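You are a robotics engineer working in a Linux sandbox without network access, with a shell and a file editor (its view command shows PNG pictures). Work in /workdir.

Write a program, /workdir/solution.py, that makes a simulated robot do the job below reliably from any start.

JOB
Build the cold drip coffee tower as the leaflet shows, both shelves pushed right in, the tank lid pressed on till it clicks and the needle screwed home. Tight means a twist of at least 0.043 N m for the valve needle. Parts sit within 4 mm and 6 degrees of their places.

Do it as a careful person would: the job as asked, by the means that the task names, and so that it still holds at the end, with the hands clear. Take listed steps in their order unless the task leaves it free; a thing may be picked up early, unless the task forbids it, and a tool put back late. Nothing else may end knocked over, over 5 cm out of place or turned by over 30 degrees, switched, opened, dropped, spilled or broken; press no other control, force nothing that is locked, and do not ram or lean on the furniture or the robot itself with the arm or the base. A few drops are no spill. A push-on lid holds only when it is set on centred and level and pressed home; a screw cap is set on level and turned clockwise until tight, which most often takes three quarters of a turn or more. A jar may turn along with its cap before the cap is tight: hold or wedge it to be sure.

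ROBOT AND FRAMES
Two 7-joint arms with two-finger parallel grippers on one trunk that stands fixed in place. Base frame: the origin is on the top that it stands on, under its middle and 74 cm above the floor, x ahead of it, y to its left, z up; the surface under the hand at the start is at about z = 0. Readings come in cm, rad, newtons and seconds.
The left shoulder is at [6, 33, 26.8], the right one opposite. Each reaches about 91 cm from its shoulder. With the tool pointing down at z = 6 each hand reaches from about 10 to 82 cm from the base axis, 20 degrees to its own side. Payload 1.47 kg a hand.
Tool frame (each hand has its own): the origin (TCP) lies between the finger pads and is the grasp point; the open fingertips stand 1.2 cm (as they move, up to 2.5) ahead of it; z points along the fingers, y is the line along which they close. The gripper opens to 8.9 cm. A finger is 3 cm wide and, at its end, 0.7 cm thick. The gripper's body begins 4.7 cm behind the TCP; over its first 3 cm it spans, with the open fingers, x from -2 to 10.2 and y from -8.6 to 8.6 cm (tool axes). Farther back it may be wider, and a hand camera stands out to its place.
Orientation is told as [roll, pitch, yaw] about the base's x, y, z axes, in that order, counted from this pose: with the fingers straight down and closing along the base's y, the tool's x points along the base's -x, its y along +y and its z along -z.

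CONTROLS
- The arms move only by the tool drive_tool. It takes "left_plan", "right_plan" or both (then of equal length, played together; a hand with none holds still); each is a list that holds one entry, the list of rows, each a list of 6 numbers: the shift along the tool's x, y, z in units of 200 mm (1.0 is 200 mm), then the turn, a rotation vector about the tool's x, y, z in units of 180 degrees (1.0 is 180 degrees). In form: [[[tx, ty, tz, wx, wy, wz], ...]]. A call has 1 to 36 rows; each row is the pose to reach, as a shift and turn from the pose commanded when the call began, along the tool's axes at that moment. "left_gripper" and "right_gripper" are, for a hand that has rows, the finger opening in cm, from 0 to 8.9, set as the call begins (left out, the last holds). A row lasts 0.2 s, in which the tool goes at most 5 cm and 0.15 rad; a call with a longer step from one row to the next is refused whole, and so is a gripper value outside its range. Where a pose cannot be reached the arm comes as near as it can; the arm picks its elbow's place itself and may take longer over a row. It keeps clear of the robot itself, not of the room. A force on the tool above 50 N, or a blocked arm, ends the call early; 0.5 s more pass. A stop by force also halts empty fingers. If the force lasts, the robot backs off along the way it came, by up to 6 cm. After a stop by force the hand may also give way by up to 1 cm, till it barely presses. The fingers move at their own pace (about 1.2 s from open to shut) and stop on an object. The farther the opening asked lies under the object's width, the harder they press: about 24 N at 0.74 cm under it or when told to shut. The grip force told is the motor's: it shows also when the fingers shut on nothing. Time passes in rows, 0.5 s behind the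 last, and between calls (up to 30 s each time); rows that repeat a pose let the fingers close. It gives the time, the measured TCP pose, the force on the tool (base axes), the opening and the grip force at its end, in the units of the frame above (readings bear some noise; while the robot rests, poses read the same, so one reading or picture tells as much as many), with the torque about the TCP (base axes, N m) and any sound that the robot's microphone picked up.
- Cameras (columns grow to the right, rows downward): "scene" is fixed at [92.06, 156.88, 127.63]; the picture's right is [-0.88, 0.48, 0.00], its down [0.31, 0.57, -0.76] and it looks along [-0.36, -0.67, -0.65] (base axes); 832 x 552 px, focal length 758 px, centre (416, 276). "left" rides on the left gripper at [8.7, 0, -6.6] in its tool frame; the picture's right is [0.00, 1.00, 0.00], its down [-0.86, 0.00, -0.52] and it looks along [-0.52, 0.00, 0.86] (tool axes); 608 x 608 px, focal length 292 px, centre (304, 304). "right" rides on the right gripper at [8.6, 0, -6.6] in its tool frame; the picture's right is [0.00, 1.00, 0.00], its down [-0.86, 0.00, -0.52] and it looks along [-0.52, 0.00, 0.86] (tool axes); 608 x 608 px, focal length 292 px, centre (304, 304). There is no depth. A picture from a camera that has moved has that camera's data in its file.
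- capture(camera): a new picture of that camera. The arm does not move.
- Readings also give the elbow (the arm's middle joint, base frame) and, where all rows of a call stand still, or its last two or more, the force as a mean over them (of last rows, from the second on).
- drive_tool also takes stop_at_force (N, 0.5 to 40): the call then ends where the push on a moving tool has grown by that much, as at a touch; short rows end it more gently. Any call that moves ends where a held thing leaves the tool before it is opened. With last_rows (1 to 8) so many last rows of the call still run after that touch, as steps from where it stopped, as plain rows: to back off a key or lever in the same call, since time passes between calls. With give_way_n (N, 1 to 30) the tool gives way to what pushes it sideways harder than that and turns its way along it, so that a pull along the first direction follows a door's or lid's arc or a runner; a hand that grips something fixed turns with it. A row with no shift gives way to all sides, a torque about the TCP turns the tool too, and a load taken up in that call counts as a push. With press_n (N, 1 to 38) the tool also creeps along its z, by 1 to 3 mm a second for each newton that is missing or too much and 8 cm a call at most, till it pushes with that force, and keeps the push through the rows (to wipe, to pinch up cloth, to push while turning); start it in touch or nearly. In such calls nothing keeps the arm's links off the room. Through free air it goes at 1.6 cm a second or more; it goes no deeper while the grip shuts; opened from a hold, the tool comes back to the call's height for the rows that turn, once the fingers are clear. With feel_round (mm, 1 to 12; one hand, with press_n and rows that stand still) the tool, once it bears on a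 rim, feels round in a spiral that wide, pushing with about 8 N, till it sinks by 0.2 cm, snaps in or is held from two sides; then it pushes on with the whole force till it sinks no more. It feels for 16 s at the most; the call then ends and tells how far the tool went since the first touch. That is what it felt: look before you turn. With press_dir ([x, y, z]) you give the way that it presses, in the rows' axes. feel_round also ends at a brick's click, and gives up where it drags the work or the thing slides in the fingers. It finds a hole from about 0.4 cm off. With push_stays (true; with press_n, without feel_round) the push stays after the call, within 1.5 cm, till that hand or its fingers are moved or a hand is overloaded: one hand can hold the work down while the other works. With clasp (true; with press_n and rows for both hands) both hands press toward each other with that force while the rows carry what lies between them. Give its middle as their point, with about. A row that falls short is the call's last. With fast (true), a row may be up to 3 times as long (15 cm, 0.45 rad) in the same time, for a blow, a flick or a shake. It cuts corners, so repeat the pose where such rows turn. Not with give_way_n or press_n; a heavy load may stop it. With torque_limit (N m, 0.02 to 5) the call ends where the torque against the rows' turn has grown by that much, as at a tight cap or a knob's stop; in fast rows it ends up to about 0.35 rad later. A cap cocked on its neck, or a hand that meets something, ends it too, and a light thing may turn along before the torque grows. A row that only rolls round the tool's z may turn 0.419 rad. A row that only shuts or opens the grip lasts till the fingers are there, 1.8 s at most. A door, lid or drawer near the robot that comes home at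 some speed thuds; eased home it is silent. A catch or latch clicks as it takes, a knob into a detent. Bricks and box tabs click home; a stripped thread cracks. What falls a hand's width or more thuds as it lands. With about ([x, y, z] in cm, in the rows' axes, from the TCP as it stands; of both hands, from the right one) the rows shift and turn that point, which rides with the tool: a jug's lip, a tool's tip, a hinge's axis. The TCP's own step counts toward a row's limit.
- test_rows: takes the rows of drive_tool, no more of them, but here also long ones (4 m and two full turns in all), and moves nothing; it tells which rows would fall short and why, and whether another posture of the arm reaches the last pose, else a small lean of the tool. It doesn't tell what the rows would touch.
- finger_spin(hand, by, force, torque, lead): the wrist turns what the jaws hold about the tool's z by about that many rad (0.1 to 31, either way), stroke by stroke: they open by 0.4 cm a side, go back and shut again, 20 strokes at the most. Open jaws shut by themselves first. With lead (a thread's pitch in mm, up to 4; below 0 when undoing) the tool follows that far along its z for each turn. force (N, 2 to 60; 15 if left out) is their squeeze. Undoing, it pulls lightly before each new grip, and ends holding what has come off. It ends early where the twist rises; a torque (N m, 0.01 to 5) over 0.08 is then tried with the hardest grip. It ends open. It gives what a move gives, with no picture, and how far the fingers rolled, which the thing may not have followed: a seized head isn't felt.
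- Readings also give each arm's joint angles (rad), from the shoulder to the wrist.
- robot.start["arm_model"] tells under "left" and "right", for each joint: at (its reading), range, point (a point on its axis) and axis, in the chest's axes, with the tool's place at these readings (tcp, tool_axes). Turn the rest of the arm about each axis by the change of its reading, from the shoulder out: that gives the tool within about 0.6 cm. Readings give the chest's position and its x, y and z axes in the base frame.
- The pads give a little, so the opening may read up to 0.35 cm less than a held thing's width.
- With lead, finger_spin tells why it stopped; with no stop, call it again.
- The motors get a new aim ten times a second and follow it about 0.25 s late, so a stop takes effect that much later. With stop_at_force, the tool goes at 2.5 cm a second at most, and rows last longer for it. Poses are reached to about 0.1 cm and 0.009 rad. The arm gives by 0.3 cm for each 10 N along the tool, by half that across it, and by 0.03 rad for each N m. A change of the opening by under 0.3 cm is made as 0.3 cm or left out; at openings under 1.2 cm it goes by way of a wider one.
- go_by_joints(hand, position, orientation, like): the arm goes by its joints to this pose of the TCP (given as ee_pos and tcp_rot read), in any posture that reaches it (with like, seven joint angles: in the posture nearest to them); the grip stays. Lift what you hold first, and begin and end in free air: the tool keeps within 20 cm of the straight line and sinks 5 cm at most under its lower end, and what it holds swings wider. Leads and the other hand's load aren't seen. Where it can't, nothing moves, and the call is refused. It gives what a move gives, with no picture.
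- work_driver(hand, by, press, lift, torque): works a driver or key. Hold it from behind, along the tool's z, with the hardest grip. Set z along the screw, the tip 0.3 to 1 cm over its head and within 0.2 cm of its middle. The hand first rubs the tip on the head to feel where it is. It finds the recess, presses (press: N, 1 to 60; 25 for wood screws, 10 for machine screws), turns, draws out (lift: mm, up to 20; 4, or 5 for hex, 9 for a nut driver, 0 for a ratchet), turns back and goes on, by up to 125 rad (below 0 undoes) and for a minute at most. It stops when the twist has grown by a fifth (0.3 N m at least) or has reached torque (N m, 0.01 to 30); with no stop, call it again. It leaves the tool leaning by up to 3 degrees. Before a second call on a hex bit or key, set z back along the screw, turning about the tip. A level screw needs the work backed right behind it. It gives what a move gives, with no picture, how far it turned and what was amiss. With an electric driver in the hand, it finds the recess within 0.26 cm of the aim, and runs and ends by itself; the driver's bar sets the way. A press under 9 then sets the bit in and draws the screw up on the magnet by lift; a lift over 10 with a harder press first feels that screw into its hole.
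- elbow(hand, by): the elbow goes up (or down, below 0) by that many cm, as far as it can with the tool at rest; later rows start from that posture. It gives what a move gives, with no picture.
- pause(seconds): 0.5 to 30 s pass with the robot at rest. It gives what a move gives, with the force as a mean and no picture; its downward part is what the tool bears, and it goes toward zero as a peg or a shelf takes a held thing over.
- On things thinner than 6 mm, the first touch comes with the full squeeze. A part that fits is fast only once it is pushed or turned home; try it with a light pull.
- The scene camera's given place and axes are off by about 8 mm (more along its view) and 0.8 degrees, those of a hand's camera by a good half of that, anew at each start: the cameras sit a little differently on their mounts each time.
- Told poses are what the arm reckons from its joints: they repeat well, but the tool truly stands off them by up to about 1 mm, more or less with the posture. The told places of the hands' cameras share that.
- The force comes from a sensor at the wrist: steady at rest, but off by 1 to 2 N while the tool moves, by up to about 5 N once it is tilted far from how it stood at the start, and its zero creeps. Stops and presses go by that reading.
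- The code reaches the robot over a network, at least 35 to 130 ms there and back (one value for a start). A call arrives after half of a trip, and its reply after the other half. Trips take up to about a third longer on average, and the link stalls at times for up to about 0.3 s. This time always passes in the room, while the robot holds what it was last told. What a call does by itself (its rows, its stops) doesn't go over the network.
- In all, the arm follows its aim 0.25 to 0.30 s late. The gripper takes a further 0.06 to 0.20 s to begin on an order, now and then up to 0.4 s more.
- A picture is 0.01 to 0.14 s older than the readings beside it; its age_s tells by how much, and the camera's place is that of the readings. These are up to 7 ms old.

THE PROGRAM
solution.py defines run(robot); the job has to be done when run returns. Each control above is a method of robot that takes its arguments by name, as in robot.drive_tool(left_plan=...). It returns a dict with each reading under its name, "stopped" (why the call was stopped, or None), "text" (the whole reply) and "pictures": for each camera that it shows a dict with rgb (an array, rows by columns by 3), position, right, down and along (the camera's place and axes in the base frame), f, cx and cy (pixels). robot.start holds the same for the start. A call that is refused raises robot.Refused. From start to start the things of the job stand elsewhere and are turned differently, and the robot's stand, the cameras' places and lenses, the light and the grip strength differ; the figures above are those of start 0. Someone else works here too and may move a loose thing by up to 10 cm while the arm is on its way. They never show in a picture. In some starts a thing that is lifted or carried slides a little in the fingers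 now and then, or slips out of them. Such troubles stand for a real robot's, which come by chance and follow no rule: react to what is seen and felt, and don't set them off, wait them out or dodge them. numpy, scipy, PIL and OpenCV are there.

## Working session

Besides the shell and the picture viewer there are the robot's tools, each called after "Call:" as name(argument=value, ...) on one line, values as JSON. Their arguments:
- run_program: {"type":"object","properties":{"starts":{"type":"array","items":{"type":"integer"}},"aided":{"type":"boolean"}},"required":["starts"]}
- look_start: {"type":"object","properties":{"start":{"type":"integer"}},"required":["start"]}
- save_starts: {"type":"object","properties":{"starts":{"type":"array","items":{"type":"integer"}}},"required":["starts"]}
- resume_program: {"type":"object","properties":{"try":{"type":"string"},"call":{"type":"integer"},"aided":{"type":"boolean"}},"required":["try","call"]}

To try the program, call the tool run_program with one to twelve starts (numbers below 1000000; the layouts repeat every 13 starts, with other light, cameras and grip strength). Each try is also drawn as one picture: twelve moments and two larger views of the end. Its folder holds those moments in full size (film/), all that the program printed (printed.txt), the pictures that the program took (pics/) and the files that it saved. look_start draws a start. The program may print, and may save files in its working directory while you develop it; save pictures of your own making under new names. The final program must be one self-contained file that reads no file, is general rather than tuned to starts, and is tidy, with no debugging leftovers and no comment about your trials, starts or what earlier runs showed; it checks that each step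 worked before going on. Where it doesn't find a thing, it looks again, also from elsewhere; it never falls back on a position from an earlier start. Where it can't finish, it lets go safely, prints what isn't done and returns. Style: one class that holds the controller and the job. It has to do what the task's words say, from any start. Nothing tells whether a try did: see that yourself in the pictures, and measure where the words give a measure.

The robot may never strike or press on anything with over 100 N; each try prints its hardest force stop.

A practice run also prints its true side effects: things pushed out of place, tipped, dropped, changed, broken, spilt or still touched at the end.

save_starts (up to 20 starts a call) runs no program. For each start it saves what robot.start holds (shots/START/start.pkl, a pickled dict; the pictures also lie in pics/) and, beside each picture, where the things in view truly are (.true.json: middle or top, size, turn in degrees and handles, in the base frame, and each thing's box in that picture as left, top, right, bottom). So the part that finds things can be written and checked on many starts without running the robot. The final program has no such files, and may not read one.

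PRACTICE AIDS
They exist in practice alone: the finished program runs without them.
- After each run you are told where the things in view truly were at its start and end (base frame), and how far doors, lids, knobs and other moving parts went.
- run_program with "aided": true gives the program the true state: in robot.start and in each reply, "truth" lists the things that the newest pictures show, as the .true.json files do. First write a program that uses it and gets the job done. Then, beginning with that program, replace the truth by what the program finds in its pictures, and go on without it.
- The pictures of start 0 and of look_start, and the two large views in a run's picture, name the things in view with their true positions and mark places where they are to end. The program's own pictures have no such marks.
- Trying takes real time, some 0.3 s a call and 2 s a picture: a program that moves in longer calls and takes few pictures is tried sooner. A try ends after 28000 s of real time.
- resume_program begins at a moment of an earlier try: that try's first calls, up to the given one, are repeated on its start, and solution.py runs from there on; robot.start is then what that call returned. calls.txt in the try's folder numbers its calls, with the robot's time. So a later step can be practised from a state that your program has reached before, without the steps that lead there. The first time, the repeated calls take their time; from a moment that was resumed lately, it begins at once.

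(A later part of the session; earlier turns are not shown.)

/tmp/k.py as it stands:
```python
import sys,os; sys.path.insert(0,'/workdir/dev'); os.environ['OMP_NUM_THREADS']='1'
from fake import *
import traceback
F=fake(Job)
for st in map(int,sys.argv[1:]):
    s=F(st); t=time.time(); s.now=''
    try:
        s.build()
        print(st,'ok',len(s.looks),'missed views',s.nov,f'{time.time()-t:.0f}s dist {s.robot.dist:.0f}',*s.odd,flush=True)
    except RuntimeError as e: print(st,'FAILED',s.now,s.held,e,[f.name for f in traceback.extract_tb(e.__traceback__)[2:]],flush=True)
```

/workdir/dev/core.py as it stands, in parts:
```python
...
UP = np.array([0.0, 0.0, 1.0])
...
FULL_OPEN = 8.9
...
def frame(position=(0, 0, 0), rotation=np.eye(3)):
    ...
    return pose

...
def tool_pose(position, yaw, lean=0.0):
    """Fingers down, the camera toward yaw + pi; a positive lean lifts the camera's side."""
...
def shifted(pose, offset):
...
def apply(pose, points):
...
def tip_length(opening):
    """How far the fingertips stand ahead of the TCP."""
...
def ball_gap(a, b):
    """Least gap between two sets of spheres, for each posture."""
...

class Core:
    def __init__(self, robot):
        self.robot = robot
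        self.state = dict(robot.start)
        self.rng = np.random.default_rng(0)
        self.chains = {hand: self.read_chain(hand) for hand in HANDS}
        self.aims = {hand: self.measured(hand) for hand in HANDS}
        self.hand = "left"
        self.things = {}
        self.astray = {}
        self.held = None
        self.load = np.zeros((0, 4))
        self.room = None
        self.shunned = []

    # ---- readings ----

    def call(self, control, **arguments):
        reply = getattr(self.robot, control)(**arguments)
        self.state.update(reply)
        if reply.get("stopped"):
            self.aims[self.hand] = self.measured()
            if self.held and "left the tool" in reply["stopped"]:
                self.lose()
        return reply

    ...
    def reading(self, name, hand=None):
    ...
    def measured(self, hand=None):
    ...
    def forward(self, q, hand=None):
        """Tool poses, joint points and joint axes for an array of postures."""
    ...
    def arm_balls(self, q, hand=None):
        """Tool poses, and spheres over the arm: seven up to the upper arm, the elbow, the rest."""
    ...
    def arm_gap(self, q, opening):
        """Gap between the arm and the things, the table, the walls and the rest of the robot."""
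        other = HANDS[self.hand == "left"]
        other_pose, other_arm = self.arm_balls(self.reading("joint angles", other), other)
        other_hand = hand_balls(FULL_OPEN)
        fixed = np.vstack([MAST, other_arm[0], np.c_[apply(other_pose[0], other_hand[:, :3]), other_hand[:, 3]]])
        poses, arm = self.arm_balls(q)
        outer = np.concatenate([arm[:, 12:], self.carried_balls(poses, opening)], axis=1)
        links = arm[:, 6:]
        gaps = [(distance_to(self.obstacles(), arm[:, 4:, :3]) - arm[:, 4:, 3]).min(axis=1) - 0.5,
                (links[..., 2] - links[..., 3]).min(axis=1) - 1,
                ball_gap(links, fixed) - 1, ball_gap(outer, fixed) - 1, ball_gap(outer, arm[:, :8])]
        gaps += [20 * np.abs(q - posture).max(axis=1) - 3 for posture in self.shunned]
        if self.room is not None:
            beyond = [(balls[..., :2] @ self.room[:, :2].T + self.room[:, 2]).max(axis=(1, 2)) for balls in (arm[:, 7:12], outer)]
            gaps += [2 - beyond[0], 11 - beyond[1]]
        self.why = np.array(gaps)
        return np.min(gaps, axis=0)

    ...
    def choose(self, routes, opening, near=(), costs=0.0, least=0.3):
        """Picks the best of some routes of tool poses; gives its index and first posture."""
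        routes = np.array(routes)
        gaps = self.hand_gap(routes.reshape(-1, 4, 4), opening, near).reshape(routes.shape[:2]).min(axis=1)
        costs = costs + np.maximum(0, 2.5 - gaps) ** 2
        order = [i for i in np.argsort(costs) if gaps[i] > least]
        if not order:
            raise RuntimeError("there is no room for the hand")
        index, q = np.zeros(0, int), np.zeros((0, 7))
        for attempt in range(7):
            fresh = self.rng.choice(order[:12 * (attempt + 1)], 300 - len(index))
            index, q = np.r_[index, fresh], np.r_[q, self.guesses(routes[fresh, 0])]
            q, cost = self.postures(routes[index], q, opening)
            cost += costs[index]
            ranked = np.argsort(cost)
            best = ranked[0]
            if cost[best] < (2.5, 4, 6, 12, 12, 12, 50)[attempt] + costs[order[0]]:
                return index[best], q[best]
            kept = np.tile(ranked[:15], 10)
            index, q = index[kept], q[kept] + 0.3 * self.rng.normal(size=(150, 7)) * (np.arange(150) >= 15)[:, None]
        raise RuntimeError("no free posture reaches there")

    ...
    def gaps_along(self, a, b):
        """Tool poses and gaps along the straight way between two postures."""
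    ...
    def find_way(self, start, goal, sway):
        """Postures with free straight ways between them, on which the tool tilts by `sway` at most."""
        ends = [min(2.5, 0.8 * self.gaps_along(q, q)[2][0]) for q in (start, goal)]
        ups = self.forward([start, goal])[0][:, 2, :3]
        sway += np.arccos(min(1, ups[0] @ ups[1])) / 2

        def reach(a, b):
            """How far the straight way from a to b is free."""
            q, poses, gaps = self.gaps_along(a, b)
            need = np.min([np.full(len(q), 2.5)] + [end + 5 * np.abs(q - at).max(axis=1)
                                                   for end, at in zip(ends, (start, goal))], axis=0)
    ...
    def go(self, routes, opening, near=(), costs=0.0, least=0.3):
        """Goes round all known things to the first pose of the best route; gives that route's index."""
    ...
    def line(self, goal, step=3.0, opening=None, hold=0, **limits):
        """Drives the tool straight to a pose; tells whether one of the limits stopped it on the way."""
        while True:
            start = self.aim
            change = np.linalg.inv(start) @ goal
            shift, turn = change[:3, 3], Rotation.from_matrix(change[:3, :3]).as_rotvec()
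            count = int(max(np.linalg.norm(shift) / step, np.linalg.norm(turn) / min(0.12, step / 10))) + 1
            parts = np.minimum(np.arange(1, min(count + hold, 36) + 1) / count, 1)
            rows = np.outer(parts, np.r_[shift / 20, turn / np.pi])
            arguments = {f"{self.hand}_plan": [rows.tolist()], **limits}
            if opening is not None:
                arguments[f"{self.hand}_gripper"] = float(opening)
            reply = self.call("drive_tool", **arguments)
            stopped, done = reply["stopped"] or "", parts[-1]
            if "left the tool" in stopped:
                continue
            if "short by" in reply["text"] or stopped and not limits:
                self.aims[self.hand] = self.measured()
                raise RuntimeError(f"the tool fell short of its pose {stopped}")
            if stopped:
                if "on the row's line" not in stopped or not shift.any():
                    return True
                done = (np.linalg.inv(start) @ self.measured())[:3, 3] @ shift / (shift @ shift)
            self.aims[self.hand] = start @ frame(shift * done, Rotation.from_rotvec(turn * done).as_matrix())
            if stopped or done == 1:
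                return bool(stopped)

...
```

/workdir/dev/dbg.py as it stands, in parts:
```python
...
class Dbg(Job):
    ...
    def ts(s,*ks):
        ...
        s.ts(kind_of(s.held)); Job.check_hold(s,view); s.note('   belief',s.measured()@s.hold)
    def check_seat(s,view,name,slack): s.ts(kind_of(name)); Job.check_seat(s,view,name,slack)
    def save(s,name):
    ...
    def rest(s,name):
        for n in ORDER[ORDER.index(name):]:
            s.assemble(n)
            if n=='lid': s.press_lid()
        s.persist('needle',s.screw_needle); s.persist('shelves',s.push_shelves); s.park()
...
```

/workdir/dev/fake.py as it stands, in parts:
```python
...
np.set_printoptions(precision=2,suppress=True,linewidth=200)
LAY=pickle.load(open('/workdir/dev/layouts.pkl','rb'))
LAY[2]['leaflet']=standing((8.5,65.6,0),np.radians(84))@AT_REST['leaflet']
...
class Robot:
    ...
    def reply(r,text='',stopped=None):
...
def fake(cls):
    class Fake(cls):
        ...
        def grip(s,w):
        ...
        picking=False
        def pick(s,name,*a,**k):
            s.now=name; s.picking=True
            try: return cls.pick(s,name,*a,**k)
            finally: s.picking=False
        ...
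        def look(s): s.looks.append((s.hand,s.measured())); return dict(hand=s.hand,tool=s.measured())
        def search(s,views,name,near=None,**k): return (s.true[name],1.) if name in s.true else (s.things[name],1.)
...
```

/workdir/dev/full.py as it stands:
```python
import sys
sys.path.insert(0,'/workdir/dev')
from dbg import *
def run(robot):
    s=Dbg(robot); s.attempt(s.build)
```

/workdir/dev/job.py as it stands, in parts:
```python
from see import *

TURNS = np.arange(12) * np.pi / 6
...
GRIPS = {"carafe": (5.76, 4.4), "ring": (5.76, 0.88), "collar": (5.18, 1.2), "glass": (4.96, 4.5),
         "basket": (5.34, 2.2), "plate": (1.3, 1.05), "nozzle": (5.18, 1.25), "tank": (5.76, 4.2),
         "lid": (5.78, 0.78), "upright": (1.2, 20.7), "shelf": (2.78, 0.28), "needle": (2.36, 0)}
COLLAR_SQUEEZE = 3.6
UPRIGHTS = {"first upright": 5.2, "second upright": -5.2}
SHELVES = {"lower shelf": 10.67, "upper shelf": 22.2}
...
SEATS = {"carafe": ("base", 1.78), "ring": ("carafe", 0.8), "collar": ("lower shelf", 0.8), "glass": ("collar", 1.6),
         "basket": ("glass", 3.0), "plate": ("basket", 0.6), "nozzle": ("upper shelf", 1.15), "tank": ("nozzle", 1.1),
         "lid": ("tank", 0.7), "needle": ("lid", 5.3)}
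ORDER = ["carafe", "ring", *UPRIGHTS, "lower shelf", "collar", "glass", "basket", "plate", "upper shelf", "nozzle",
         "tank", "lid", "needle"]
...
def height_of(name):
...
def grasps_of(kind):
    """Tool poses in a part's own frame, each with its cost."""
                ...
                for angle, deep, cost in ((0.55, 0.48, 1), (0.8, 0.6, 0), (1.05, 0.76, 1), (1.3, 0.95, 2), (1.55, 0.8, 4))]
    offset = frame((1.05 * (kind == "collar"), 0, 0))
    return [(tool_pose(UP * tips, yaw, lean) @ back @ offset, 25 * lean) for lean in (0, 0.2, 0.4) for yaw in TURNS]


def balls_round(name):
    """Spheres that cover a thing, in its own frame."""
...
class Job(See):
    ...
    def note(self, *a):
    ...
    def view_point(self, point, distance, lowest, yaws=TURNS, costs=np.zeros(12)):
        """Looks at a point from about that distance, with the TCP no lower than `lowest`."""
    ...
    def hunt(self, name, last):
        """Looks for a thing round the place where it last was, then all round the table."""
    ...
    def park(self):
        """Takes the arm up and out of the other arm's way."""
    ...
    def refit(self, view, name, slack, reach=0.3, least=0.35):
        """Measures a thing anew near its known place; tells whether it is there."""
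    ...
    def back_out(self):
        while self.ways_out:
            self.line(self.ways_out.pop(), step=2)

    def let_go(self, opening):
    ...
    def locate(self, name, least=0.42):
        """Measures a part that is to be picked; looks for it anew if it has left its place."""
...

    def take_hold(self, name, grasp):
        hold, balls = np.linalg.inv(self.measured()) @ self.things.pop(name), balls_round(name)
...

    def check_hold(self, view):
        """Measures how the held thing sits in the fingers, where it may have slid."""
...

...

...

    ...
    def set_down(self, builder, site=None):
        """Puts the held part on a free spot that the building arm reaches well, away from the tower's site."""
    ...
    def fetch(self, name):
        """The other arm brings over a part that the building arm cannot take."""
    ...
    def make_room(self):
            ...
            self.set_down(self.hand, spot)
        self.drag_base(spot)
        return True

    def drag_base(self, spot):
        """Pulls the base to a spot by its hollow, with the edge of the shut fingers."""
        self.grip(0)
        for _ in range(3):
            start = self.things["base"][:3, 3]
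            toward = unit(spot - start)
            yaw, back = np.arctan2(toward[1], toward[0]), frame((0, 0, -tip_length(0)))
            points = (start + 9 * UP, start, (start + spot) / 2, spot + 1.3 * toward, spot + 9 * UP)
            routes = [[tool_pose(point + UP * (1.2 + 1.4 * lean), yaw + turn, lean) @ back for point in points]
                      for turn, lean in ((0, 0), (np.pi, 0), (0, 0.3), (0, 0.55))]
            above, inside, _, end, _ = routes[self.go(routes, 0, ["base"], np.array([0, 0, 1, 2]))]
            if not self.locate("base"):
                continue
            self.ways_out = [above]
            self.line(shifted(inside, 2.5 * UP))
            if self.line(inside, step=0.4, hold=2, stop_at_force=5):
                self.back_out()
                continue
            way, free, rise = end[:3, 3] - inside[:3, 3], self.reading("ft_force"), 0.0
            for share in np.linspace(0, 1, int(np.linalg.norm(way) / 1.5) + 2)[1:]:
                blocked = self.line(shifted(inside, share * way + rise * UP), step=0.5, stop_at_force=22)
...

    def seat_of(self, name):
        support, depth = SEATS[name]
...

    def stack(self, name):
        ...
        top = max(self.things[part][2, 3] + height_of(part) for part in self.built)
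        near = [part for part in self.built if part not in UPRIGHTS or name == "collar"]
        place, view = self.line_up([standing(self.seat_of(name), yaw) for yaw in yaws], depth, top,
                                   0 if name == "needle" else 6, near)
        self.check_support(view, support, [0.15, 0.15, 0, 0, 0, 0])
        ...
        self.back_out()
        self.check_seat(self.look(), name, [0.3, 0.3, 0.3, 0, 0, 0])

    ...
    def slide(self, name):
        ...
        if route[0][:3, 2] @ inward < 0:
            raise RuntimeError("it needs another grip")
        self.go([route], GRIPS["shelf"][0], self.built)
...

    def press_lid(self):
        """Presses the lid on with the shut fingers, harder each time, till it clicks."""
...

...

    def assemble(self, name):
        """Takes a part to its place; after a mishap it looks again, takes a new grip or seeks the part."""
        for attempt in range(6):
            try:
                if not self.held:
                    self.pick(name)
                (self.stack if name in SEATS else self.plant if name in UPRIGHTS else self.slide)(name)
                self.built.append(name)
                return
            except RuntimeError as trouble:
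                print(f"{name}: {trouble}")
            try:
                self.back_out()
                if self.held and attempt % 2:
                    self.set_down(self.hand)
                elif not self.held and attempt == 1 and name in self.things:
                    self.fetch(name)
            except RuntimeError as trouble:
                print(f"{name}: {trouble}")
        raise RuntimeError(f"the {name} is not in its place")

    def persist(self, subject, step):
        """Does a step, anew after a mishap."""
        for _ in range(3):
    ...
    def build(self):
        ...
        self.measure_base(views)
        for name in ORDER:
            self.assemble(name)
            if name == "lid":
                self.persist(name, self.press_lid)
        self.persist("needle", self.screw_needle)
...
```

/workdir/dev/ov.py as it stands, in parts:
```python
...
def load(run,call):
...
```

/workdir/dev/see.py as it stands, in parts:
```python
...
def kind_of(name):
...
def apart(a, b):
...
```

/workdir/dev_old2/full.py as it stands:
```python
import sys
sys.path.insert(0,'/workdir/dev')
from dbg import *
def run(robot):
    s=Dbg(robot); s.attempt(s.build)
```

```bash
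cd /workdir; cat > /tmp/q.py <<'E'
import sys; sys.path.insert(0,'/workdir/dev')
from ov import *
from fake import *
F=fake(Job); s=F(6); s.now=''
p=load('038_start6',344)
s.__dict__.update(pickle.load(open('/workdir/runs/038_start6/st_plate.pkl','rb'))); s.things=dict(p['things'])
r=s.robot; r.q['right']=np.array([-0.13,-0.67,-0.77,2.88,2.58,-1.08,0.14]); r.T['right']=s.forward(r.q['right'])[0][0]; r.q['left']=np.array([0.19,-0.39,0.01,1.9,0.,1.63,-0.15]); r.T['left']=s.forward(r.q['left'],'left')[0][0]
r.w['right']=3.47
s.state.update(r.reply()); s.aims['right']=r.T['right']
s.arm_gap(r.q['right'][None],3.5); print(s.why.T)
fw=Job.find_way
def f(self,a,b,sw):
    w=fw(self,a,b,sw); print('way',a,b,sw,self.gaps_along(a,a)[2][0],self.gaps_along(b,b)[2][0],w and len(w)); return w
Job.find_way=f
try: s.park()
except RuntimeError as e: print(e)
print(s.arm_balls(r.q['right'])[1][0], s.things['first upright'][:3,3], s.things['second upright'][:3,3])
E
OMP_NUM_THREADS=1 python3 /tmp/q.py
```

```text
[[12.32 25.35 21.79 34.29  1.48 -7.92 13.36]]
way [-0.13 -0.67 -0.77  2.88  2.58 -1.08  0.14] [-0.81 -0.39  0.01  1.9   0.    1.63  0.14] 1.9 -6.923200341264655 4.963189031460134 None
way [-0.13 -0.67 -0.77  2.88  2.58 -1.08  0.14] [-0.8  -0.39 -0.    1.9  -0.    1.63 -0.86] 1.9 -6.923200341264655 4.861499247097756 None
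way [-0.13 -0.67 -0.77  2.88  2.58 -1.08  0.14] [-0.81 -0.39  0.    1.9   0.    1.63  1.14] 1.9 -6.923200341264655 4.908738190650036 None
way [-0.13 -0.67 -0.77  2.88  2.58 -1.08  0.14] [-0.61 -0.39  0.01  1.9   0.    1.63  0.14] 1.9 -6.923200341264655 4.627941634833018 None
way [-0.13 -0.67 -0.77  2.88  2.58 -1.08  0.14] [-0.6  -0.39 -0.    1.9  -0.    1.63  1.14] 1.9 -6.923200341264655 4.547369206404573 None
no free way leads there
[[  5.99 -33.01   4.8    5.8 ]
 [  5.99 -33.01  11.8    5.2 ]
 [  5.99 -33.01  18.8    5.2 ]
 [  5.99 -33.01  26.8    5.4 ]
 [  6.96 -25.57  26.8    5.4 ]
 [  1.9  -26.42  33.     5.4 ]
 [ -2.9  -30.84  38.28   5.4 ]
 [ -7.55 -31.24  44.02   5.2 ]
 [ -9.6  -34.66  52.11   5.4 ]
 [-13.72 -38.83  49.3    5.4 ]
 [ -5.4  -44.49  51.28   5.4 ]
 [  2.15 -43.85  48.52   5.  ]
 [  7.16 -45.78  44.02   5.  ]
 [ 13.69 -44.01  39.64   4.5 ]
 [ 19.08 -45.01  35.18   4.8 ]
 [ 16.8  -50.56  35.01   4.6 ]
 [ 10.24 -46.82  36.42   5.  ]
 [  9.17 -46.2   30.55   4.2 ]] [ 26.49 -10.28   0.95] [ 27.58 -20.59   0.84]
```

```bash
cd /workdir; cat > /tmp/ed.py <<'E'
def sub(fn,a,b):
    fn='/workdir/dev/'+fn; s=open(fn).read(); assert s.count(a)==1,(fn,a,s.count(a)); open(fn,'w').write(s.replace(a,b))
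def method(fn,name,new):
    """replace a whole method"""
    import re
    fn='/workdir/dev/'+fn; s=open(fn).read(); i=s.index(f'    def {name}(self'); m=re.search(r'\n\n(    def |    # ----|    @|\n)|\Z',s[i:]); j=i+m.start()
    open(fn,'w').write(s[:i]+new.strip('\n')+(s[j:] if j<len(s) else '\n'))
E
python3 - <<'E'
import sys; sys.path.insert(0,'/tmp')
from ed import *
c='core.py'; j='job.py'
sub(c,"ends = [min(2.5, 0.8 * self.gaps_along(q, q)[2][0]) for q in (start, goal)]","ends = [min(2.5, gap - 0.2 * abs(gap)) for gap in (self.gaps_along(q, q)[2][0] for q in (start, goal))]")
sub(c,"ball_gap(outer, arm[:, :8])]","ball_gap(outer, arm[:, :8]) - 1.4]")
sub(c,"class Core:\n",'class OutOfReach(RuntimeError):\n    """The hand cannot get to where it is wanted."""\n\n\nclass Core:\n')
for t in ("there is no room for the hand","no free posture reaches there","no free way leads there"):
    sub(c,f'RuntimeError("{t}")',f'OutOfReach("{t}")')
sub(j,'RuntimeError("it needs another grip")','OutOfReach("it needs another grip")')
sub(c,"        self.shunned = []\n\n","        self.shunned = []\n        self.sounds = \"\"\n\n")
sub(c,"        self.state.update(reply)\n","        self.state.update(reply)\n        self.sounds += str(reply.get(\"heard\") or \"\")\n")
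sub(j,'''"lid": (5.78, 0.78), "upright"''','''"lid": (5.78, 0.78), "base": (3.4, 1.2), "upright"''')
sub(j,'''    offset = frame((1.05 * (kind == "collar"), 0, 0))
    return [(tool_pose(UP * tips, yaw, lean) @ back @ offset, 25 * lean) for lean in (0, 0.2, 0.4) for yaw in TURNS]
''','''    if kind == "base":
        return [(tool_pose((0, y, tips + 1.2 * abs(lean)), yaw, lean) @ back, 10 * abs(lean))
                for lean in (0, 0.3, -0.3) for y in (4.3, -4.3) for yaw in (0, np.pi)]
    grasps = []
    for lean in (0, 0.2, 0.4, -0.25, -0.5):
        # A leaning finger's low corner has to clear a ledge under the grip.
        aside = 1.05 if kind == "collar" and lean >= 0 else 0.7 * np.sign(lean) * (kind in ("plate", "nozzle"))
        rise = 0.8 * abs(lean) * (kind in ("plate", "nozzle"))
        grasps += [(tool_pose(UP * (tips + rise), yaw, lean) @ back @ frame((aside, 0, 0)), 25 * abs(lean)) for yaw in TURNS]
    return grasps
''')
method(j,'pick','''
    def grasp(self, name, onward=()):
        """Shuts the fingers on a part, in a posture from which it can be moved by those offsets; gives the grasp."""
        kind = kind_of(name)
        grasps, costs = zip(*grasps_of(kind))
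        width, lift = GRIPS[kind][0], UP * (6 if name in UPRIGHTS else 9)
        opening, squeeze = min(width + 2.2, FULL_OPEN), COLLAR_SQUEEZE if name == "collar" else 0
        for _ in range(5):
            if name in self.astray:
                self.hunt(name, self.astray[name])
            self.grip(opening)
            routes = [[shifted(self.things[name] @ grasp, offset) for offset in (lift, lift / 2, 0 * lift, *onward)]
                      for grasp in grasps]
            grasp = grasps[self.go(routes, opening, [name], np.array(costs))]
            if not self.locate(name):
                continue
            self.ways_out = [shifted(self.things[name] @ grasp, lift)]
            self.line(shifted(self.things[name] @ grasp, UP * 4))
            blocked = self.line(self.things[name] @ grasp, step=0.5, hold=2, stop_at_force=6)
            if name not in UPRIGHTS and not self.locate(name, 0.27):
                continue
            miss = (np.linalg.inv(self.things[name] @ grasp) @ self.measured())[:3, 3]
            if np.abs(miss[:2]).max() > 0.15 and not blocked:
                self.line(self.things[name] @ grasp, step=0.5, hold=2)
            if abs(miss[2]) < 0.25 and abs(self.grip(squeeze) - (squeeze or width)) < 0.45:
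                self.note("grip", name, self.reading("opening"), self.reading("gripper_force"), miss)
                return grasp
            self.note("missed", name, miss, self.reading("opening"))
            self.grip(opening)
            self.back_out()
        raise RuntimeError("it could not be gripped")

    def pick(self, name):
        grasp, balls = self.grasp(name), balls_round(name)
        hold = np.linalg.inv(self.measured()) @ self.things.pop(name)
        self.held, self.hold = name, shifted(hold, (0, -(hold @ grasp)[1, 3], 0))
        self.load = np.c_[apply(self.hold, balls[:, :3]), balls[:, 3]]
        self.line(shifted(self.aim, UP * 2.5), step=0.4)
        self.back_out()
''')
s=open('/workdir/dev/job.py').read(); i=s.index('    def take_hold'); k=s.index('    def check_hold'); open('/workdir/dev/job.py','w').write(s[:i]+s[k:])
method(j,'drag_base','''
    def drag_base(self, spot):
        """Takes the base by the wall of its hollow and slides it to a spot, bearing a little of its weight."""
        way = spot - self.things["base"][:3, 3]
        self.grasp("base", [way / 3, 2 * way / 3, way, way + 9 * UP])
        start, rise, free = self.aim, 0.1, self.reading("ft_force")
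        if np.linalg.norm(self.things["base"][:3, 3] + way - spot) < 1:
            for share in np.linspace(0, 1, int(np.linalg.norm(way) / 2) + 2)[1:]:
                blocked = self.line(shifted(start, share * way + rise * UP), step=0.4, stop_at_force=20)
                drag = self.reading("ft_force") - free
                self.note("drag", share, rise, drag, blocked)
                if blocked or np.linalg.norm(drag) > 20:
                    break
                rise = np.clip(rise + 0.015 * (drag[2] + 1), 0, 0.4)
        self.things["base"] = shifted(self.things["base"], (self.measured() - start)[:3, 3] * [1, 1, 0])
        self.grip(GRIPS["base"][0] + 1.5)
        self.ways_out = [shifted(self.aim, 9 * UP)]
        self.back_out()
        self.locate("base")
''')
method(j,'check_seat','''
    def check_seat(self, name, slack):
        """Makes sure that a part sits in its place, from other sides too if the first look leaves doubt."""
        place, views = self.things[name], [self.look()]
        for yaws in (TURNS[:6], TURNS[6:], None):
            seen = any(self.refit(view, name, slack) for view in views)
            if seen or yaws is None:
                break
            views = self.view_point(place[:3, 3] + UP * height_of(name), 26, place[2, 3] + height_of(name) + 4, yaws)
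        if not seen:
            self.astray[name] = self.things.pop(name)[:3, 3] * [1, 1, 0]
            raise RuntimeError("it is not to be seen in its place")
        if np.abs(self.things[name] - place)[:3, 3].max() > 0.35:
            raise RuntimeError("it does not sit right")
''')
s=open('/workdir/dev/job.py').read().replace("self.check_seat(self.look(), ","self.check_seat("); open('/workdir/dev/job.py','w').write(s)
method(j,'press_lid','''
    def clicked(self):
        return "snap" in self.sounds or "click" in self.sounds

    def press_lid(self):
        """Presses the lid on with the shut fingers, harder each time, till it has clicked."""
        if self.clicked():
            return
        self.grip(0)
        touches = [tool_pose(self.things["lid"][:3, 3] + UP * (1.6 + tip_length(0)), yaw) for yaw in TURNS]
        touch = touches[self.go([[shifted(pose, 3 * UP), pose] for pose in touches], 0, ["lid"])]
        self.ways_out = [self.aim]
        self.line(shifted(touch, 0.7 * UP))
        self.line(shifted(touch, -0.6 * UP), step=0.1, stop_at_force=3)
        for force in (10, 16, 22, 30, 38):
            if not self.clicked():
                self.call("drive_tool", **{f"{self.hand}_plan": [[[0] * 6] * 4]}, press_n=force)
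        self.aims[self.hand] = self.measured()
        self.back_out()
        if not self.clicked():
            raise RuntimeError("it did not click")
''')
method(j,'assemble','''
    def assemble(self, name):
        """Takes a part to its place; after a mishap it looks again, takes a new grip or seeks the part."""
        for attempt in range(7):
            try:
                if not self.held:
                    self.pick(name)
                (self.stack if name in SEATS else self.plant if name in UPRIGHTS else self.slide)(name)
                self.built.append(name)
                return
            except RuntimeError as trouble:
                print(f"{name}: {trouble}")
                hopeless = isinstance(trouble, OutOfReach) and (self.held is None or name not in UPRIGHTS)
            try:
                self.back_out()
                if self.held and (hopeless or attempt % 2):
                    self.set_down(self.hand)
                elif not self.held and hopeless and attempt % 2 and name in self.things:
                    self.fetch(name)
            except RuntimeError as trouble:
                print(f"{name}: {trouble}")
        raise RuntimeError(f"the {name} is not in its place")
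''')
sub(j,'''        for name in ORDER:
            self.assemble(name)
''','''        for name in ORDER:
            self.sounds = ""
            self.assemble(name)
''')
sub('dbg.py',"def check_seat(s,view,name,slack): s.ts(kind_of(name)); Job.check_seat(s,view,name,slack)","def check_seat(s,name,slack):\n        try: Job.check_seat(s,name,slack)\n        finally: s.ts(kind_of(name))")
sub('dbg.py',"            s.assemble(n)\n            if n=='lid': s.press_lid()","            s.sounds=''; s.assemble(n)\n            if n=='lid': s.persist('lid',s.press_lid)")
sub('fake.py',"""        def pick(s,name,*a,**k):
            s.now=name; s.picking=True
            try: return cls.pick(s,name,*a,**k)""","""        def grasp(s,name,*a,**k):
            s.now=name; s.picking=True
            try:
                g=cls.grasp(s,name,*a,**k)
                if name=='base' or (g[2,2]>-.99 and name in SEATS and name!='needle'): print('   grasp',name,g[:3,3],g[2,0].round(2))
                return g""")
E
cp dev/full.py solution.py; export OMP_NUM_THREADS=1; (python3 /tmp/k.py 0 3 &  python3 /tmp/k.py 1 10; wait); python3 /tmp/k.py 6
```

```text
   set down carafe left
   drag [20.  25.8] [35.  27.3] 30.0
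   grasp base [0.72 4.3  3.89] -0.3
0 ok 80 missed views 0 73s dist 90 lowersh- collar+
   drag [24.9 31.5] [36.9 30. ] 31.0
   grasp base [ 0.72 -4.3   3.89] -0.3
1 ok 78 missed views 0 84s dist 102
   set down plate left
   drag [24.1 24.6] [39.1 29.1] 33.0
   grasp base [ 0.   -4.3   3.64] 0.0
3 ok 80 missed views 0 56s dist 94 needle- needle+
   drag [30.2 25.6] [31.7 21.1] 28.0
   grasp base [ 0.   -4.3   3.64] 0.0
10 ok 78 missed views 0 54s dist 89
   drag [ 22.2 -23.7] [ 28.2 -14.7] 29.0
   grasp base [-0.72  4.3   3.89] -0.3
   grasp collar [-0.27  0.47  3.79] 0.2
collar: the tool fell short of its pose 
   FAIL collar None handgap [-0.69 -0.74 -0.74] r30z23:3.7(152) r30z19:3.7(169) r30z14:3.7(176)
collar: there is no room for the hand
   FAIL collar None handgap [-0.69 -0.74 -0.74] r53z23:0.9(156) r53z19:0.9(158) r53z14:0.9(150)
collar: there is no room for the hand
   FAIL collar None handgap [-0.69 -0.74 -0.74] r30z23:0.6(171) r30z19:0.6(170) r30z14:0.7(177)
collar: there is no room for the hand
   FAIL collar None handgap [-0.69 -0.74 -0.74] r30z23:0.6(163) r30z19:0.6(162) r30z14:0.7(175)
collar: there is no room for the hand
   FAIL collar None handgap [-0.69 -0.74 -0.74] r53z23:0.9(157) r53z19:0.9(148) r53z14:0.9(153)
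collar: there is no room for the hand
   FAIL collar None handgap [-0.69 -0.74 -0.74] r30z23:0.6(167) r30z19:0.6(176) r30z14:0.7(168)
collar: there is no room for the hand
   FAIL collar None handgap [-0.69 -0.74 -0.74] r30z23:0.6(172) r30z19:0.6(171) r30z14:0.7(176)
collar: there is no room for the hand
   FAIL collar None handgap [-0.69 -0.74 -0.74] r53z23:0.9(150) r53z19:0.9(152) r53z14:0.9(155)
collar: there is no room for the hand
   FAIL collar None handgap [-0.69 -0.74 -0.74] r30z23:0.6(171) r30z19:0.6(178) r30z14:0.7(171)
collar: there is no room for the hand
6 FAILED collar None the collar is not in its place ['assemble']
```

```bash
cd /workdir; python3 - <<'E'
import sys; sys.path.insert(0,'/tmp')
from ed import *
c='core.py'; j='job.py'
sub(c,'raise RuntimeError(f"the tool fell short of its pose {stopped}")','raise (RuntimeError if stopped else OutOfReach)(f"the tool fell short of its pose {stopped}")')
sub(j,'''            self.line(self.ways_out.pop(), step=2)
''','''            with suppress(OutOfReach):
                self.line(self.ways_out.pop(), step=2)
''')
sub(j,"from see import *\n","from contextlib import suppress\n\nfrom see import *\n")
sub(j,'''            grasp = grasps[self.go(routes, opening, [name], np.array(costs))]
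''','''            on_tower = name in SEATS and name not in self.built and apart(self.things[name], self.things["base"]) < 3
            near, least = ([name, *self.neighbours(name)], -0.5) if on_tower else ([name], 0.3)
            grasp = grasps[self.go(routes, opening, near, np.array(costs), least)]
''')
sub(j,'''        near = [part for part in self.built if part not in UPRIGHTS or name == "collar"]
''','')
sub(j,'''0 if name == "needle" else 6, near)''','''0 if name == "needle" else 6, self.neighbours(name))''')
sub(j,'''    def seat_of(self, name):''','''    def neighbours(self, name):
        """The parts of the tower that the hand has to come close to with this one."""
        return [part for part in self.built if part not in UPRIGHTS or name == "collar"]

    def seat_of(self, name):''')
E
cat > /tmp/q.py <<'E'
import sys,os; sys.path.insert(0,'/workdir/dev')
from fake import *
import traceback
F=fake(Job); s=F(6); s.now=''
L=Job.line
def line(self,goal,*a,**k):
    q=self.reading('joint angles')
    try: return L(self,goal,*a,**k)
    except RuntimeError: print('SHORT',self.now,q,self.reading('joint angles'),goal[:3,3],self.measured()[:3,3]); raise
Job.line=line
s.build(); print('ok',s.odd)
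E
OMP_NUM_THREADS=1 python3 /tmp/q.py
```

```text
   drag [ 22.2 -23.7] [ 28.2 -14.7] 29.0
   grasp base [-0.72  4.3   3.89] -0.3
   grasp collar [-0.27  0.47  3.79] 0.2
SHORT collar [ 2.22 -0.21 -1.23  1.88  2.82 -1.5  -0.61] [ 2.36 -0.05 -1.47  1.82  2.96 -1.47 -0.74] [27.63 -9.28 32.19] [ 28.05 -13.26  32.19]
upper shelf: it needs another grip
   set down upper shelf right
   grasp nozzle [0.06 0.11 3.79] -0.25
ok ['lowersh-', 'glass+', 'plate-', 'uppersh+']
```

```bash
cd /workdir; cp dev/full.py solution.py
```

```text
(no output)
```

Call:
run_program(starts=[0,6,15,16], aided=true)

```text
start 0: the program ran to its end; ended at 431 s after 256 calls; force stops 0; side effects: tower upright1 is still touched; picture: runs/041_start0/film.png
truly, at the start (base frame, cm): slate base middle [20.0, 25.8, 1.3], turned -92.0 degrees; slotted upright middle [28.9, 1.5, 12.8], turned 91.0 degrees; slotted shelf middle [48.6, 20.1, 0.5], turned -153.0 degrees; slotted upright middle [28.8, 7.0, 12.8], turned 91.0 degrees; slotted shelf middle [40.3, -15.5, 0.5], turned 134.0 degrees; coffee carafe middle [35.1, 24.4, 3.6], turned 93.0 degrees; funnel ring middle [33.9, 42.3, 0.9], turned -41.0 degrees; rubber collar middle [56.6, 40.7, 0.9], turned 6.0 degrees; brew glass middle [26.8, 70.4, 3.1], turned -81.0 degrees; coffee basket middle [30.4, 55.8, 2.0], turned 59.0 degrees; shower plate middle [43.4, 39.7, 1.2], turned -79.0 degrees; drip nozzle middle [46.0, 47.5, 1.2], turned 154.0 degrees; water tank middle [46.4, 72.7, 3.6], turned 1.0 degrees; tank lid middle [49.7, 60.0, 0.8], turned -100.0 degrees; valve needle middle [11.7, 11.0, 0.8], turned -144.0 degrees; parts block middle [28.8, 7.0, 2.3], turned 91.0 degrees
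truly, at the end (base frame, cm): slate base middle [22.6, 25.9, 1.3], turned -92.0 degrees; slotted upright middle [28.8, 1.5, 12.8], turned 91.0 degrees; slotted shelf middle [48.6, 20.1, 0.5], turned -153.0 degrees; slotted upright middle [28.8, 6.9, 18.8], turned 90.0 degrees; slotted shelf middle [40.3, -15.5, 0.5], turned 134.0 degrees; coffee carafe middle [22.6, 26.0, 4.4], turned 61.0 degrees; funnel ring middle [22.6, 26.0, 8.2], turned 111.0 degrees; rubber collar middle [56.6, 40.7, 0.9], turned 6.0 degrees; brew glass middle [26.8, 70.4, 3.1], turned -81.0 degrees; coffee basket middle [30.4, 55.8, 2.0], turned 59.0 degrees; shower plate middle [43.4, 39.7, 1.2], turned -79.0 degrees; drip nozzle middle [46.0, 47.5, 1.2], turned 154.0 degrees; water tank middle [46.4, 72.7, 3.6], turned 1.0 degrees; tank lid middle [49.7, 60.0, 0.8], turned -100.0 degrees; valve needle middle [11.7, 11.0, 0.8], turned -144.0 degrees; parts block middle [28.8, 7.0, 2.3], turned 91.0 degrees
#127 CALL go_by_joints it found no way there; nothing moved
#130 CALL go_by_joints it found no way there; nothing moved
#131 CALL go_by_joints it found no way there; nothing moved
#169 CALL go_by_joints it found no way there; nothing moved
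#170 CALL go_by_joints it found no way there; nothing moved
#196 first upright: no free posture reaches there
#196 first upright: no free posture reaches there
#216 first upright: no free posture reaches there
#216 first upright: no free posture reaches there
#236 first upright: no free posture reaches there
#236 first upright: no free posture reaches there
#256 first upright: no free posture reaches there
#256 GAVE UP the first upright is not in its place ['build', 'assemble', 'assemble']

start 6: the program ran to its end; ended at 1223 s after 632 calls; force stops 0; side effects: none; picture: runs/041_start6/film.png
truly, at the start (base frame, cm): slate base middle [22.2, -23.7, 1.3], turned -84.0 degrees; slotted upright middle [28.3, 10.7, 12.8], turned -61.0 degrees; slotted shelf middle [4.4, -18.2, 0.5], turned -86.0 degrees; slotted upright middle [31.0, 5.9, 12.8], turned -61.0 degrees; coffee carafe middle [4.1, -58.2, 3.6], turned 19.0 degrees; funnel ring middle [38.8, -24.6, 0.9], turned 72.0 degrees; rubber collar middle [18.8, -39.2, 0.9], turned 96.0 degrees; brew glass middle [33.8, -58.9, 3.1], turned 10.0 degrees; coffee basket middle [37.0, -44.0, 2.0], turned 46.0 degrees; shower plate middle [0.0, -46.4, 1.2], turned -73.0 degrees; drip nozzle middle [16.5, -48.1, 1.2], turned 74.0 degrees; water tank middle [21.5, -63.1, 3.6], turned 31.0 degrees; tank lid middle [18.7, -73.5, 0.8], turned 151.0 degrees; valve needle middle [16.1, 4.0, 0.8], turned -83.0 degrees; parts block middle [31.0, 5.9, 2.3], turned -61.0 degrees
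truly, at the end (base frame, cm): slate base middle [28.5, -13.8, 1.3], turned -84.0 degrees; slotted upright middle [28.9, -19.0, 13.2], turned 95.0 degrees; slotted shelf middle [30.0, -13.7, 22.7], turned 95.0 degrees; slotted upright middle [28.0, -8.7, 13.2], turned 95.0 degrees; slotted shelf middle [30.2, -13.6, 11.1], turned 96.0 degrees; funnel ring middle [28.4, -14.0, 8.2], turned 78.0 degrees; water tank middle [28.5, -13.9, 26.8], turned -97.0 degrees; tank lid middle [28.5, -13.9, 30.6], turned 82.0 degrees; valve needle middle [28.5, -13.9, 28.7], turned 57.0 degrees
#187 lower shelf: it needs another grip
#207 CALL go_by_joints it found no way there; nothing moved
#209 CALL go_by_joints it found no way there; nothing moved
#214 CALL go_by_joints it found no way there; nothing moved
#215 CALL go_by_joints it found no way there; nothing moved
#216 CALL go_by_joints it found no way there; nothing moved
#332 CALL go_by_joints it found no way there; nothing moved
#394 CALL go_by_joints it found no way there; nothing moved
#467 !! drive_tool heard: snap
#632 DONE cpu 207

start 15: the program ran to its end; ended at 988 s after 539 calls; force stops 0; side effects: none; picture: runs/041_start15/film.png
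truly, at the start (base frame, cm): slate base middle [30.6, 20.1, 1.3], turned 2.0 degrees; slotted upright middle [29.4, -2.9, 12.8], turned 110.0 degrees; slotted shelf middle [49.6, 17.3, 0.5], turned 8.0 degrees; slotted upright middle [27.6, 2.3, 12.8], turned 110.0 degrees; slotted shelf middle [51.3, -6.6, 0.5], turned 118.0 degrees; coffee carafe middle [39.0, 75.4, 3.6], turned 79.0 degrees; funnel ring middle [39.4, 47.5, 0.9], turned 169.0 degrees; rubber collar middle [51.3, 42.2, 0.9], turned 56.0 degrees; brew glass middle [47.1, 30.2, 3.1], turned 164.0 degrees; coffee basket middle [26.7, 33.0, 2.0], turned -71.0 degrees; shower plate middle [41.1, 39.5, 1.2], turned -30.0 degrees; drip nozzle middle [55.6, 30.1, 1.2], turned -18.0 degrees; water tank middle [30.2, 58.6, 3.6], turned 75.0 degrees; tank lid middle [52.7, 65.9, 0.8], turned -63.0 degrees; valve needle middle [36.5, 30.6, 0.8], turned 2.0 degrees; parts block middle [27.6, 2.3, 2.3], turned 110.0 degrees
truly, at the end (base frame, cm): slate base middle [30.6, 20.1, 1.3], turned 2.0 degrees; slotted upright middle [25.4, 20.0, 13.2], turned 2.0 degrees; slotted shelf middle [30.7, 18.3, 11.1], turned 2.0 degrees; slotted upright middle [35.8, 20.3, 13.2], turned 2.0 degrees; slotted shelf middle [30.7, 18.5, 22.7], turned 1.0 degrees; coffee carafe middle [30.7, 20.2, 4.4], turned -9.0 degrees; funnel ring middle [30.7, 20.2, 8.2], turned 108.0 degrees; rubber collar middle [30.6, 19.9, 11.7], turned -93.0 degrees; coffee basket middle [30.5, 19.9, 16.1], turned 140.0 degrees; drip nozzle middle [30.7, 20.1, 23.2], turned -137.0 degrees; water tank middle [30.7, 20.0, 26.8], turned 97.0 degrees; tank lid middle [30.7, 20.0, 30.6], turned -43.0 degrees; valve needle middle [30.7, 20.0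, 28.7], turned 91.0 degrees; leaflet middle [11.0, 64.6, 13.3], turned 84.0 degrees
#368 !! drive_tool heard: snap
#539 DONE cpu 98

start 16: the program ran to its end; ended at 1109 s after 597 calls; force stops 0; side effects: none; picture: runs/041_start16/film.png
truly, at the start (base frame, cm): slate base middle [24.1, 24.6, 1.3], turned 40.0 degrees; slotted upright middle [19.3, -3.9, 12.8], turned 69.0 degrees; slotted shelf middle [48.3, 13.9, 0.5], turned 8.0 degrees; slotted upright middle [21.3, 1.2, 12.8], turned 69.0 degrees; slotted shelf middle [35.2, -16.5, 0.5], turned 163.0 degrees; coffee carafe middle [30.4, 43.7, 3.6], turned -33.0 degrees; funnel ring middle [46.8, 40.3, 0.9], turned 170.0 degrees; rubber collar middle [40.2, 56.0, 0.9], turned -9.0 degrees; brew glass middle [53.5, 51.8, 3.1], turned -137.0 degrees; coffee basket middle [25.1, 54.2, 2.0], turned -32.0 degrees; shower plate middle [42.5, 23.9, 1.2], turned 1.0 degrees; drip nozzle middle [40.3, 64.4, 1.2], turned -174.0 degrees; water tank middle [27.5, 65.5, 3.6], turned -89.0 degrees; tank lid middle [54.9, 64.6, 0.8], turned -177.0 degrees; valve needle middle [20.4, 41.7, 0.8], turned 144.0 degrees; parts block middle [21.3, 1.2, 2.3], turned 69.0 degrees
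truly, at the end (base frame, cm): slate base middle [39.0, 28.9, 1.3], turned 40.0 degrees; slotted upright middle [35.1, 25.6, 13.2], turned 40.0 degrees; slotted shelf middle [40.1, 27.8, 11.1], turned 40.0 degrees; slotted upright middle [43.0, 32.3, 13.2], turned 40.0 degrees; slotted shelf middle [40.1, 27.8, 22.7], turned 40.0 degrees; coffee carafe middle [39.1, 29.0, 4.4], turned -84.0 degrees; funnel ring middle [39.1, 29.0, 8.2], turned 150.0 degrees; rubber collar middle [39.0, 29.1, 11.7], turned -88.0 degrees; brew glass middle [38.9, 29.1, 14.0], turned -157.0 degrees; coffee basket middle [38.9, 29.2, 16.1], turned -82.0 degrees; shower plate middle [38.9, 29.2, 18.7], turned 41.0 degrees; drip nozzle middle [39.1, 29.0, 23.2], turned 45.0 degrees; water tank middle [39.1, 29.1, 26.8], turned -113.0 degrees; tank lid middle [39.1, 29.1, 30.6], turned 157.0 degrees; valve needle middle [39.1, 29.1, 28.7], turned 127.0 degrees; leaflet middle [3.9, 64.3, 13.3], turned 83.0 degrees
#294 CALL go_by_joints it slipped out of the fingers
#294 upper shelf: it slipped out of the fingers
#394 !! drive_tool heard: snap
#409 CALL go_by_joints it found no way there; nothing moved
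#410 CALL go_by_joints it found no way there; nothing moved
#414 CALL go_by_joints it found no way there; nothing moved
#418 CALL go_by_joints it found no way there; nothing moved
#421 needle: the lid is not where it was
#425 needle: the lid is not where it was
#597 DONE cpu 115
```

```bash
cd /workdir; grep -E "drag|site|grip base|missed|refit base" runs/041_start0/log.txt | cut -c1-150 | head -30; for r in 6 16; do echo; grep -E "drag|site|grip base|missed" runs/041_start$r/log.txt | cut -c1-150; done
```

```text
#55 site [34.97 27.28  0.  ] ['carafe']
#76 refit base 0.77 [0.01 0.02 0.  ] [19.98 25.80 0.00 y87.9 t0.0]
#79 refit base 0.42 [-0.09 -0.07  0.  ] [19.89 25.73 0.00 y87.9 t0.0]
#80 grip base 3.48 24.1 [-0.08 -0.08  0.06]
#81 drag 0.12 0.10 [ 4.9 -2.5 -1.9] True
#84 refit base 0.74 [ 0.14 -0.16  0.  ] [20.58 25.75 0.00 y87.8 t0.0]
#84 site [34.08 27.25  0.  ] []
#87 refit base 0.67 [0.01 0.01 0.  ] [20.59 25.76 0.00 y87.8 t0.0]
#90 refit base 0.64 [-0.08 -0.1   0.  ] [20.51 25.66 0.00 y87.8 t0.0]
#91 grip base 3.48 24.1 [-0.1  -0.08  0.08]
#92 drag 0.14 0.10 [ 3.8  0.2 -1.1] True
#95 refit base 0.82 [ 0.11 -0.14  0.  ] [21.50 25.71 0.00 y87.7 t0.0]
#95 site [35.   28.71  0.  ] []
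#98 refit base 0.98 [ 0.03 -0.06  0.  ] [21.54 25.66 0.00 y87.7 t0.0]
#101 refit base 0.50 [-0.06 -0.04  0.  ] [21.48 25.62 0.00 y87.7 t0.0]
#102 grip base 3.4 23.5 [-0.05 -0.1   0.04]
#103 drag 0.14 0.10 [ 6.1 -0.4 -1.7] True
#106 refit base 0.97 [0.1  0.02 0.  ] [22.68 25.91 0.00 y87.5 t0.0]
#136 refit base 0.93 [-0.   -0.01  0.  ] [22.63 25.93 0.00 y87.4 t0.0]

#43 site [ 28.23 -14.7    0.  ] []
#53 grip base 3.57 27.7 [-0.06  0.01  0.  ]
#54 drag 0.17 0.10 [ 3.2  7.1 -1.3] True
#57 site [ 28.56 -13.85   0.  ] []
#65 grip base 3.4 28.0 [-0.06 -0.02 -0.05]
#66 drag 0.17 0.10 [-3.2 -2.   0. ] False
#67 drag 0.33 0.12 [-1.7  0.2 -4.5] False
#68 drag 0.50 0.06 [-3.7 -2.7 -0.1] False
#69 drag 0.67 0.08 [-1.6  0.  -0.1] False
#70 drag 0.83 0.09 [-3.  -2.1 -0.2] False
#71 drag 1.00 0.10 [-2.9 -0.4 -5.8] False

#28 site [39.11 29.08  0.  ] ['plate']
#50 grip base 3.4 27.5 [ 0.02 -0.    0.  ]
#51 drag 0.12 0.10 [-2.8 -3.9 -1.2] False
#52 drag 0.25 0.10 [-1.4 -3.  -1.4] False
#53 drag 0.38 0.09 [-2.5 -2.9 -1.4] False
#54 drag 0.50 0.08 [-3.2 -3.2 -1.3] False
#55 drag 0.62 0.08 [-2.  -2.4 -1.5] False
#56 drag 0.75 0.07 [-2.9 -3.  -1.4] False
#57 drag 0.88 0.07 [-0.6 -3.  -1.5] False
#58 drag 1.00 0.06 [-1.6 -3.9 -1.2] False
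```

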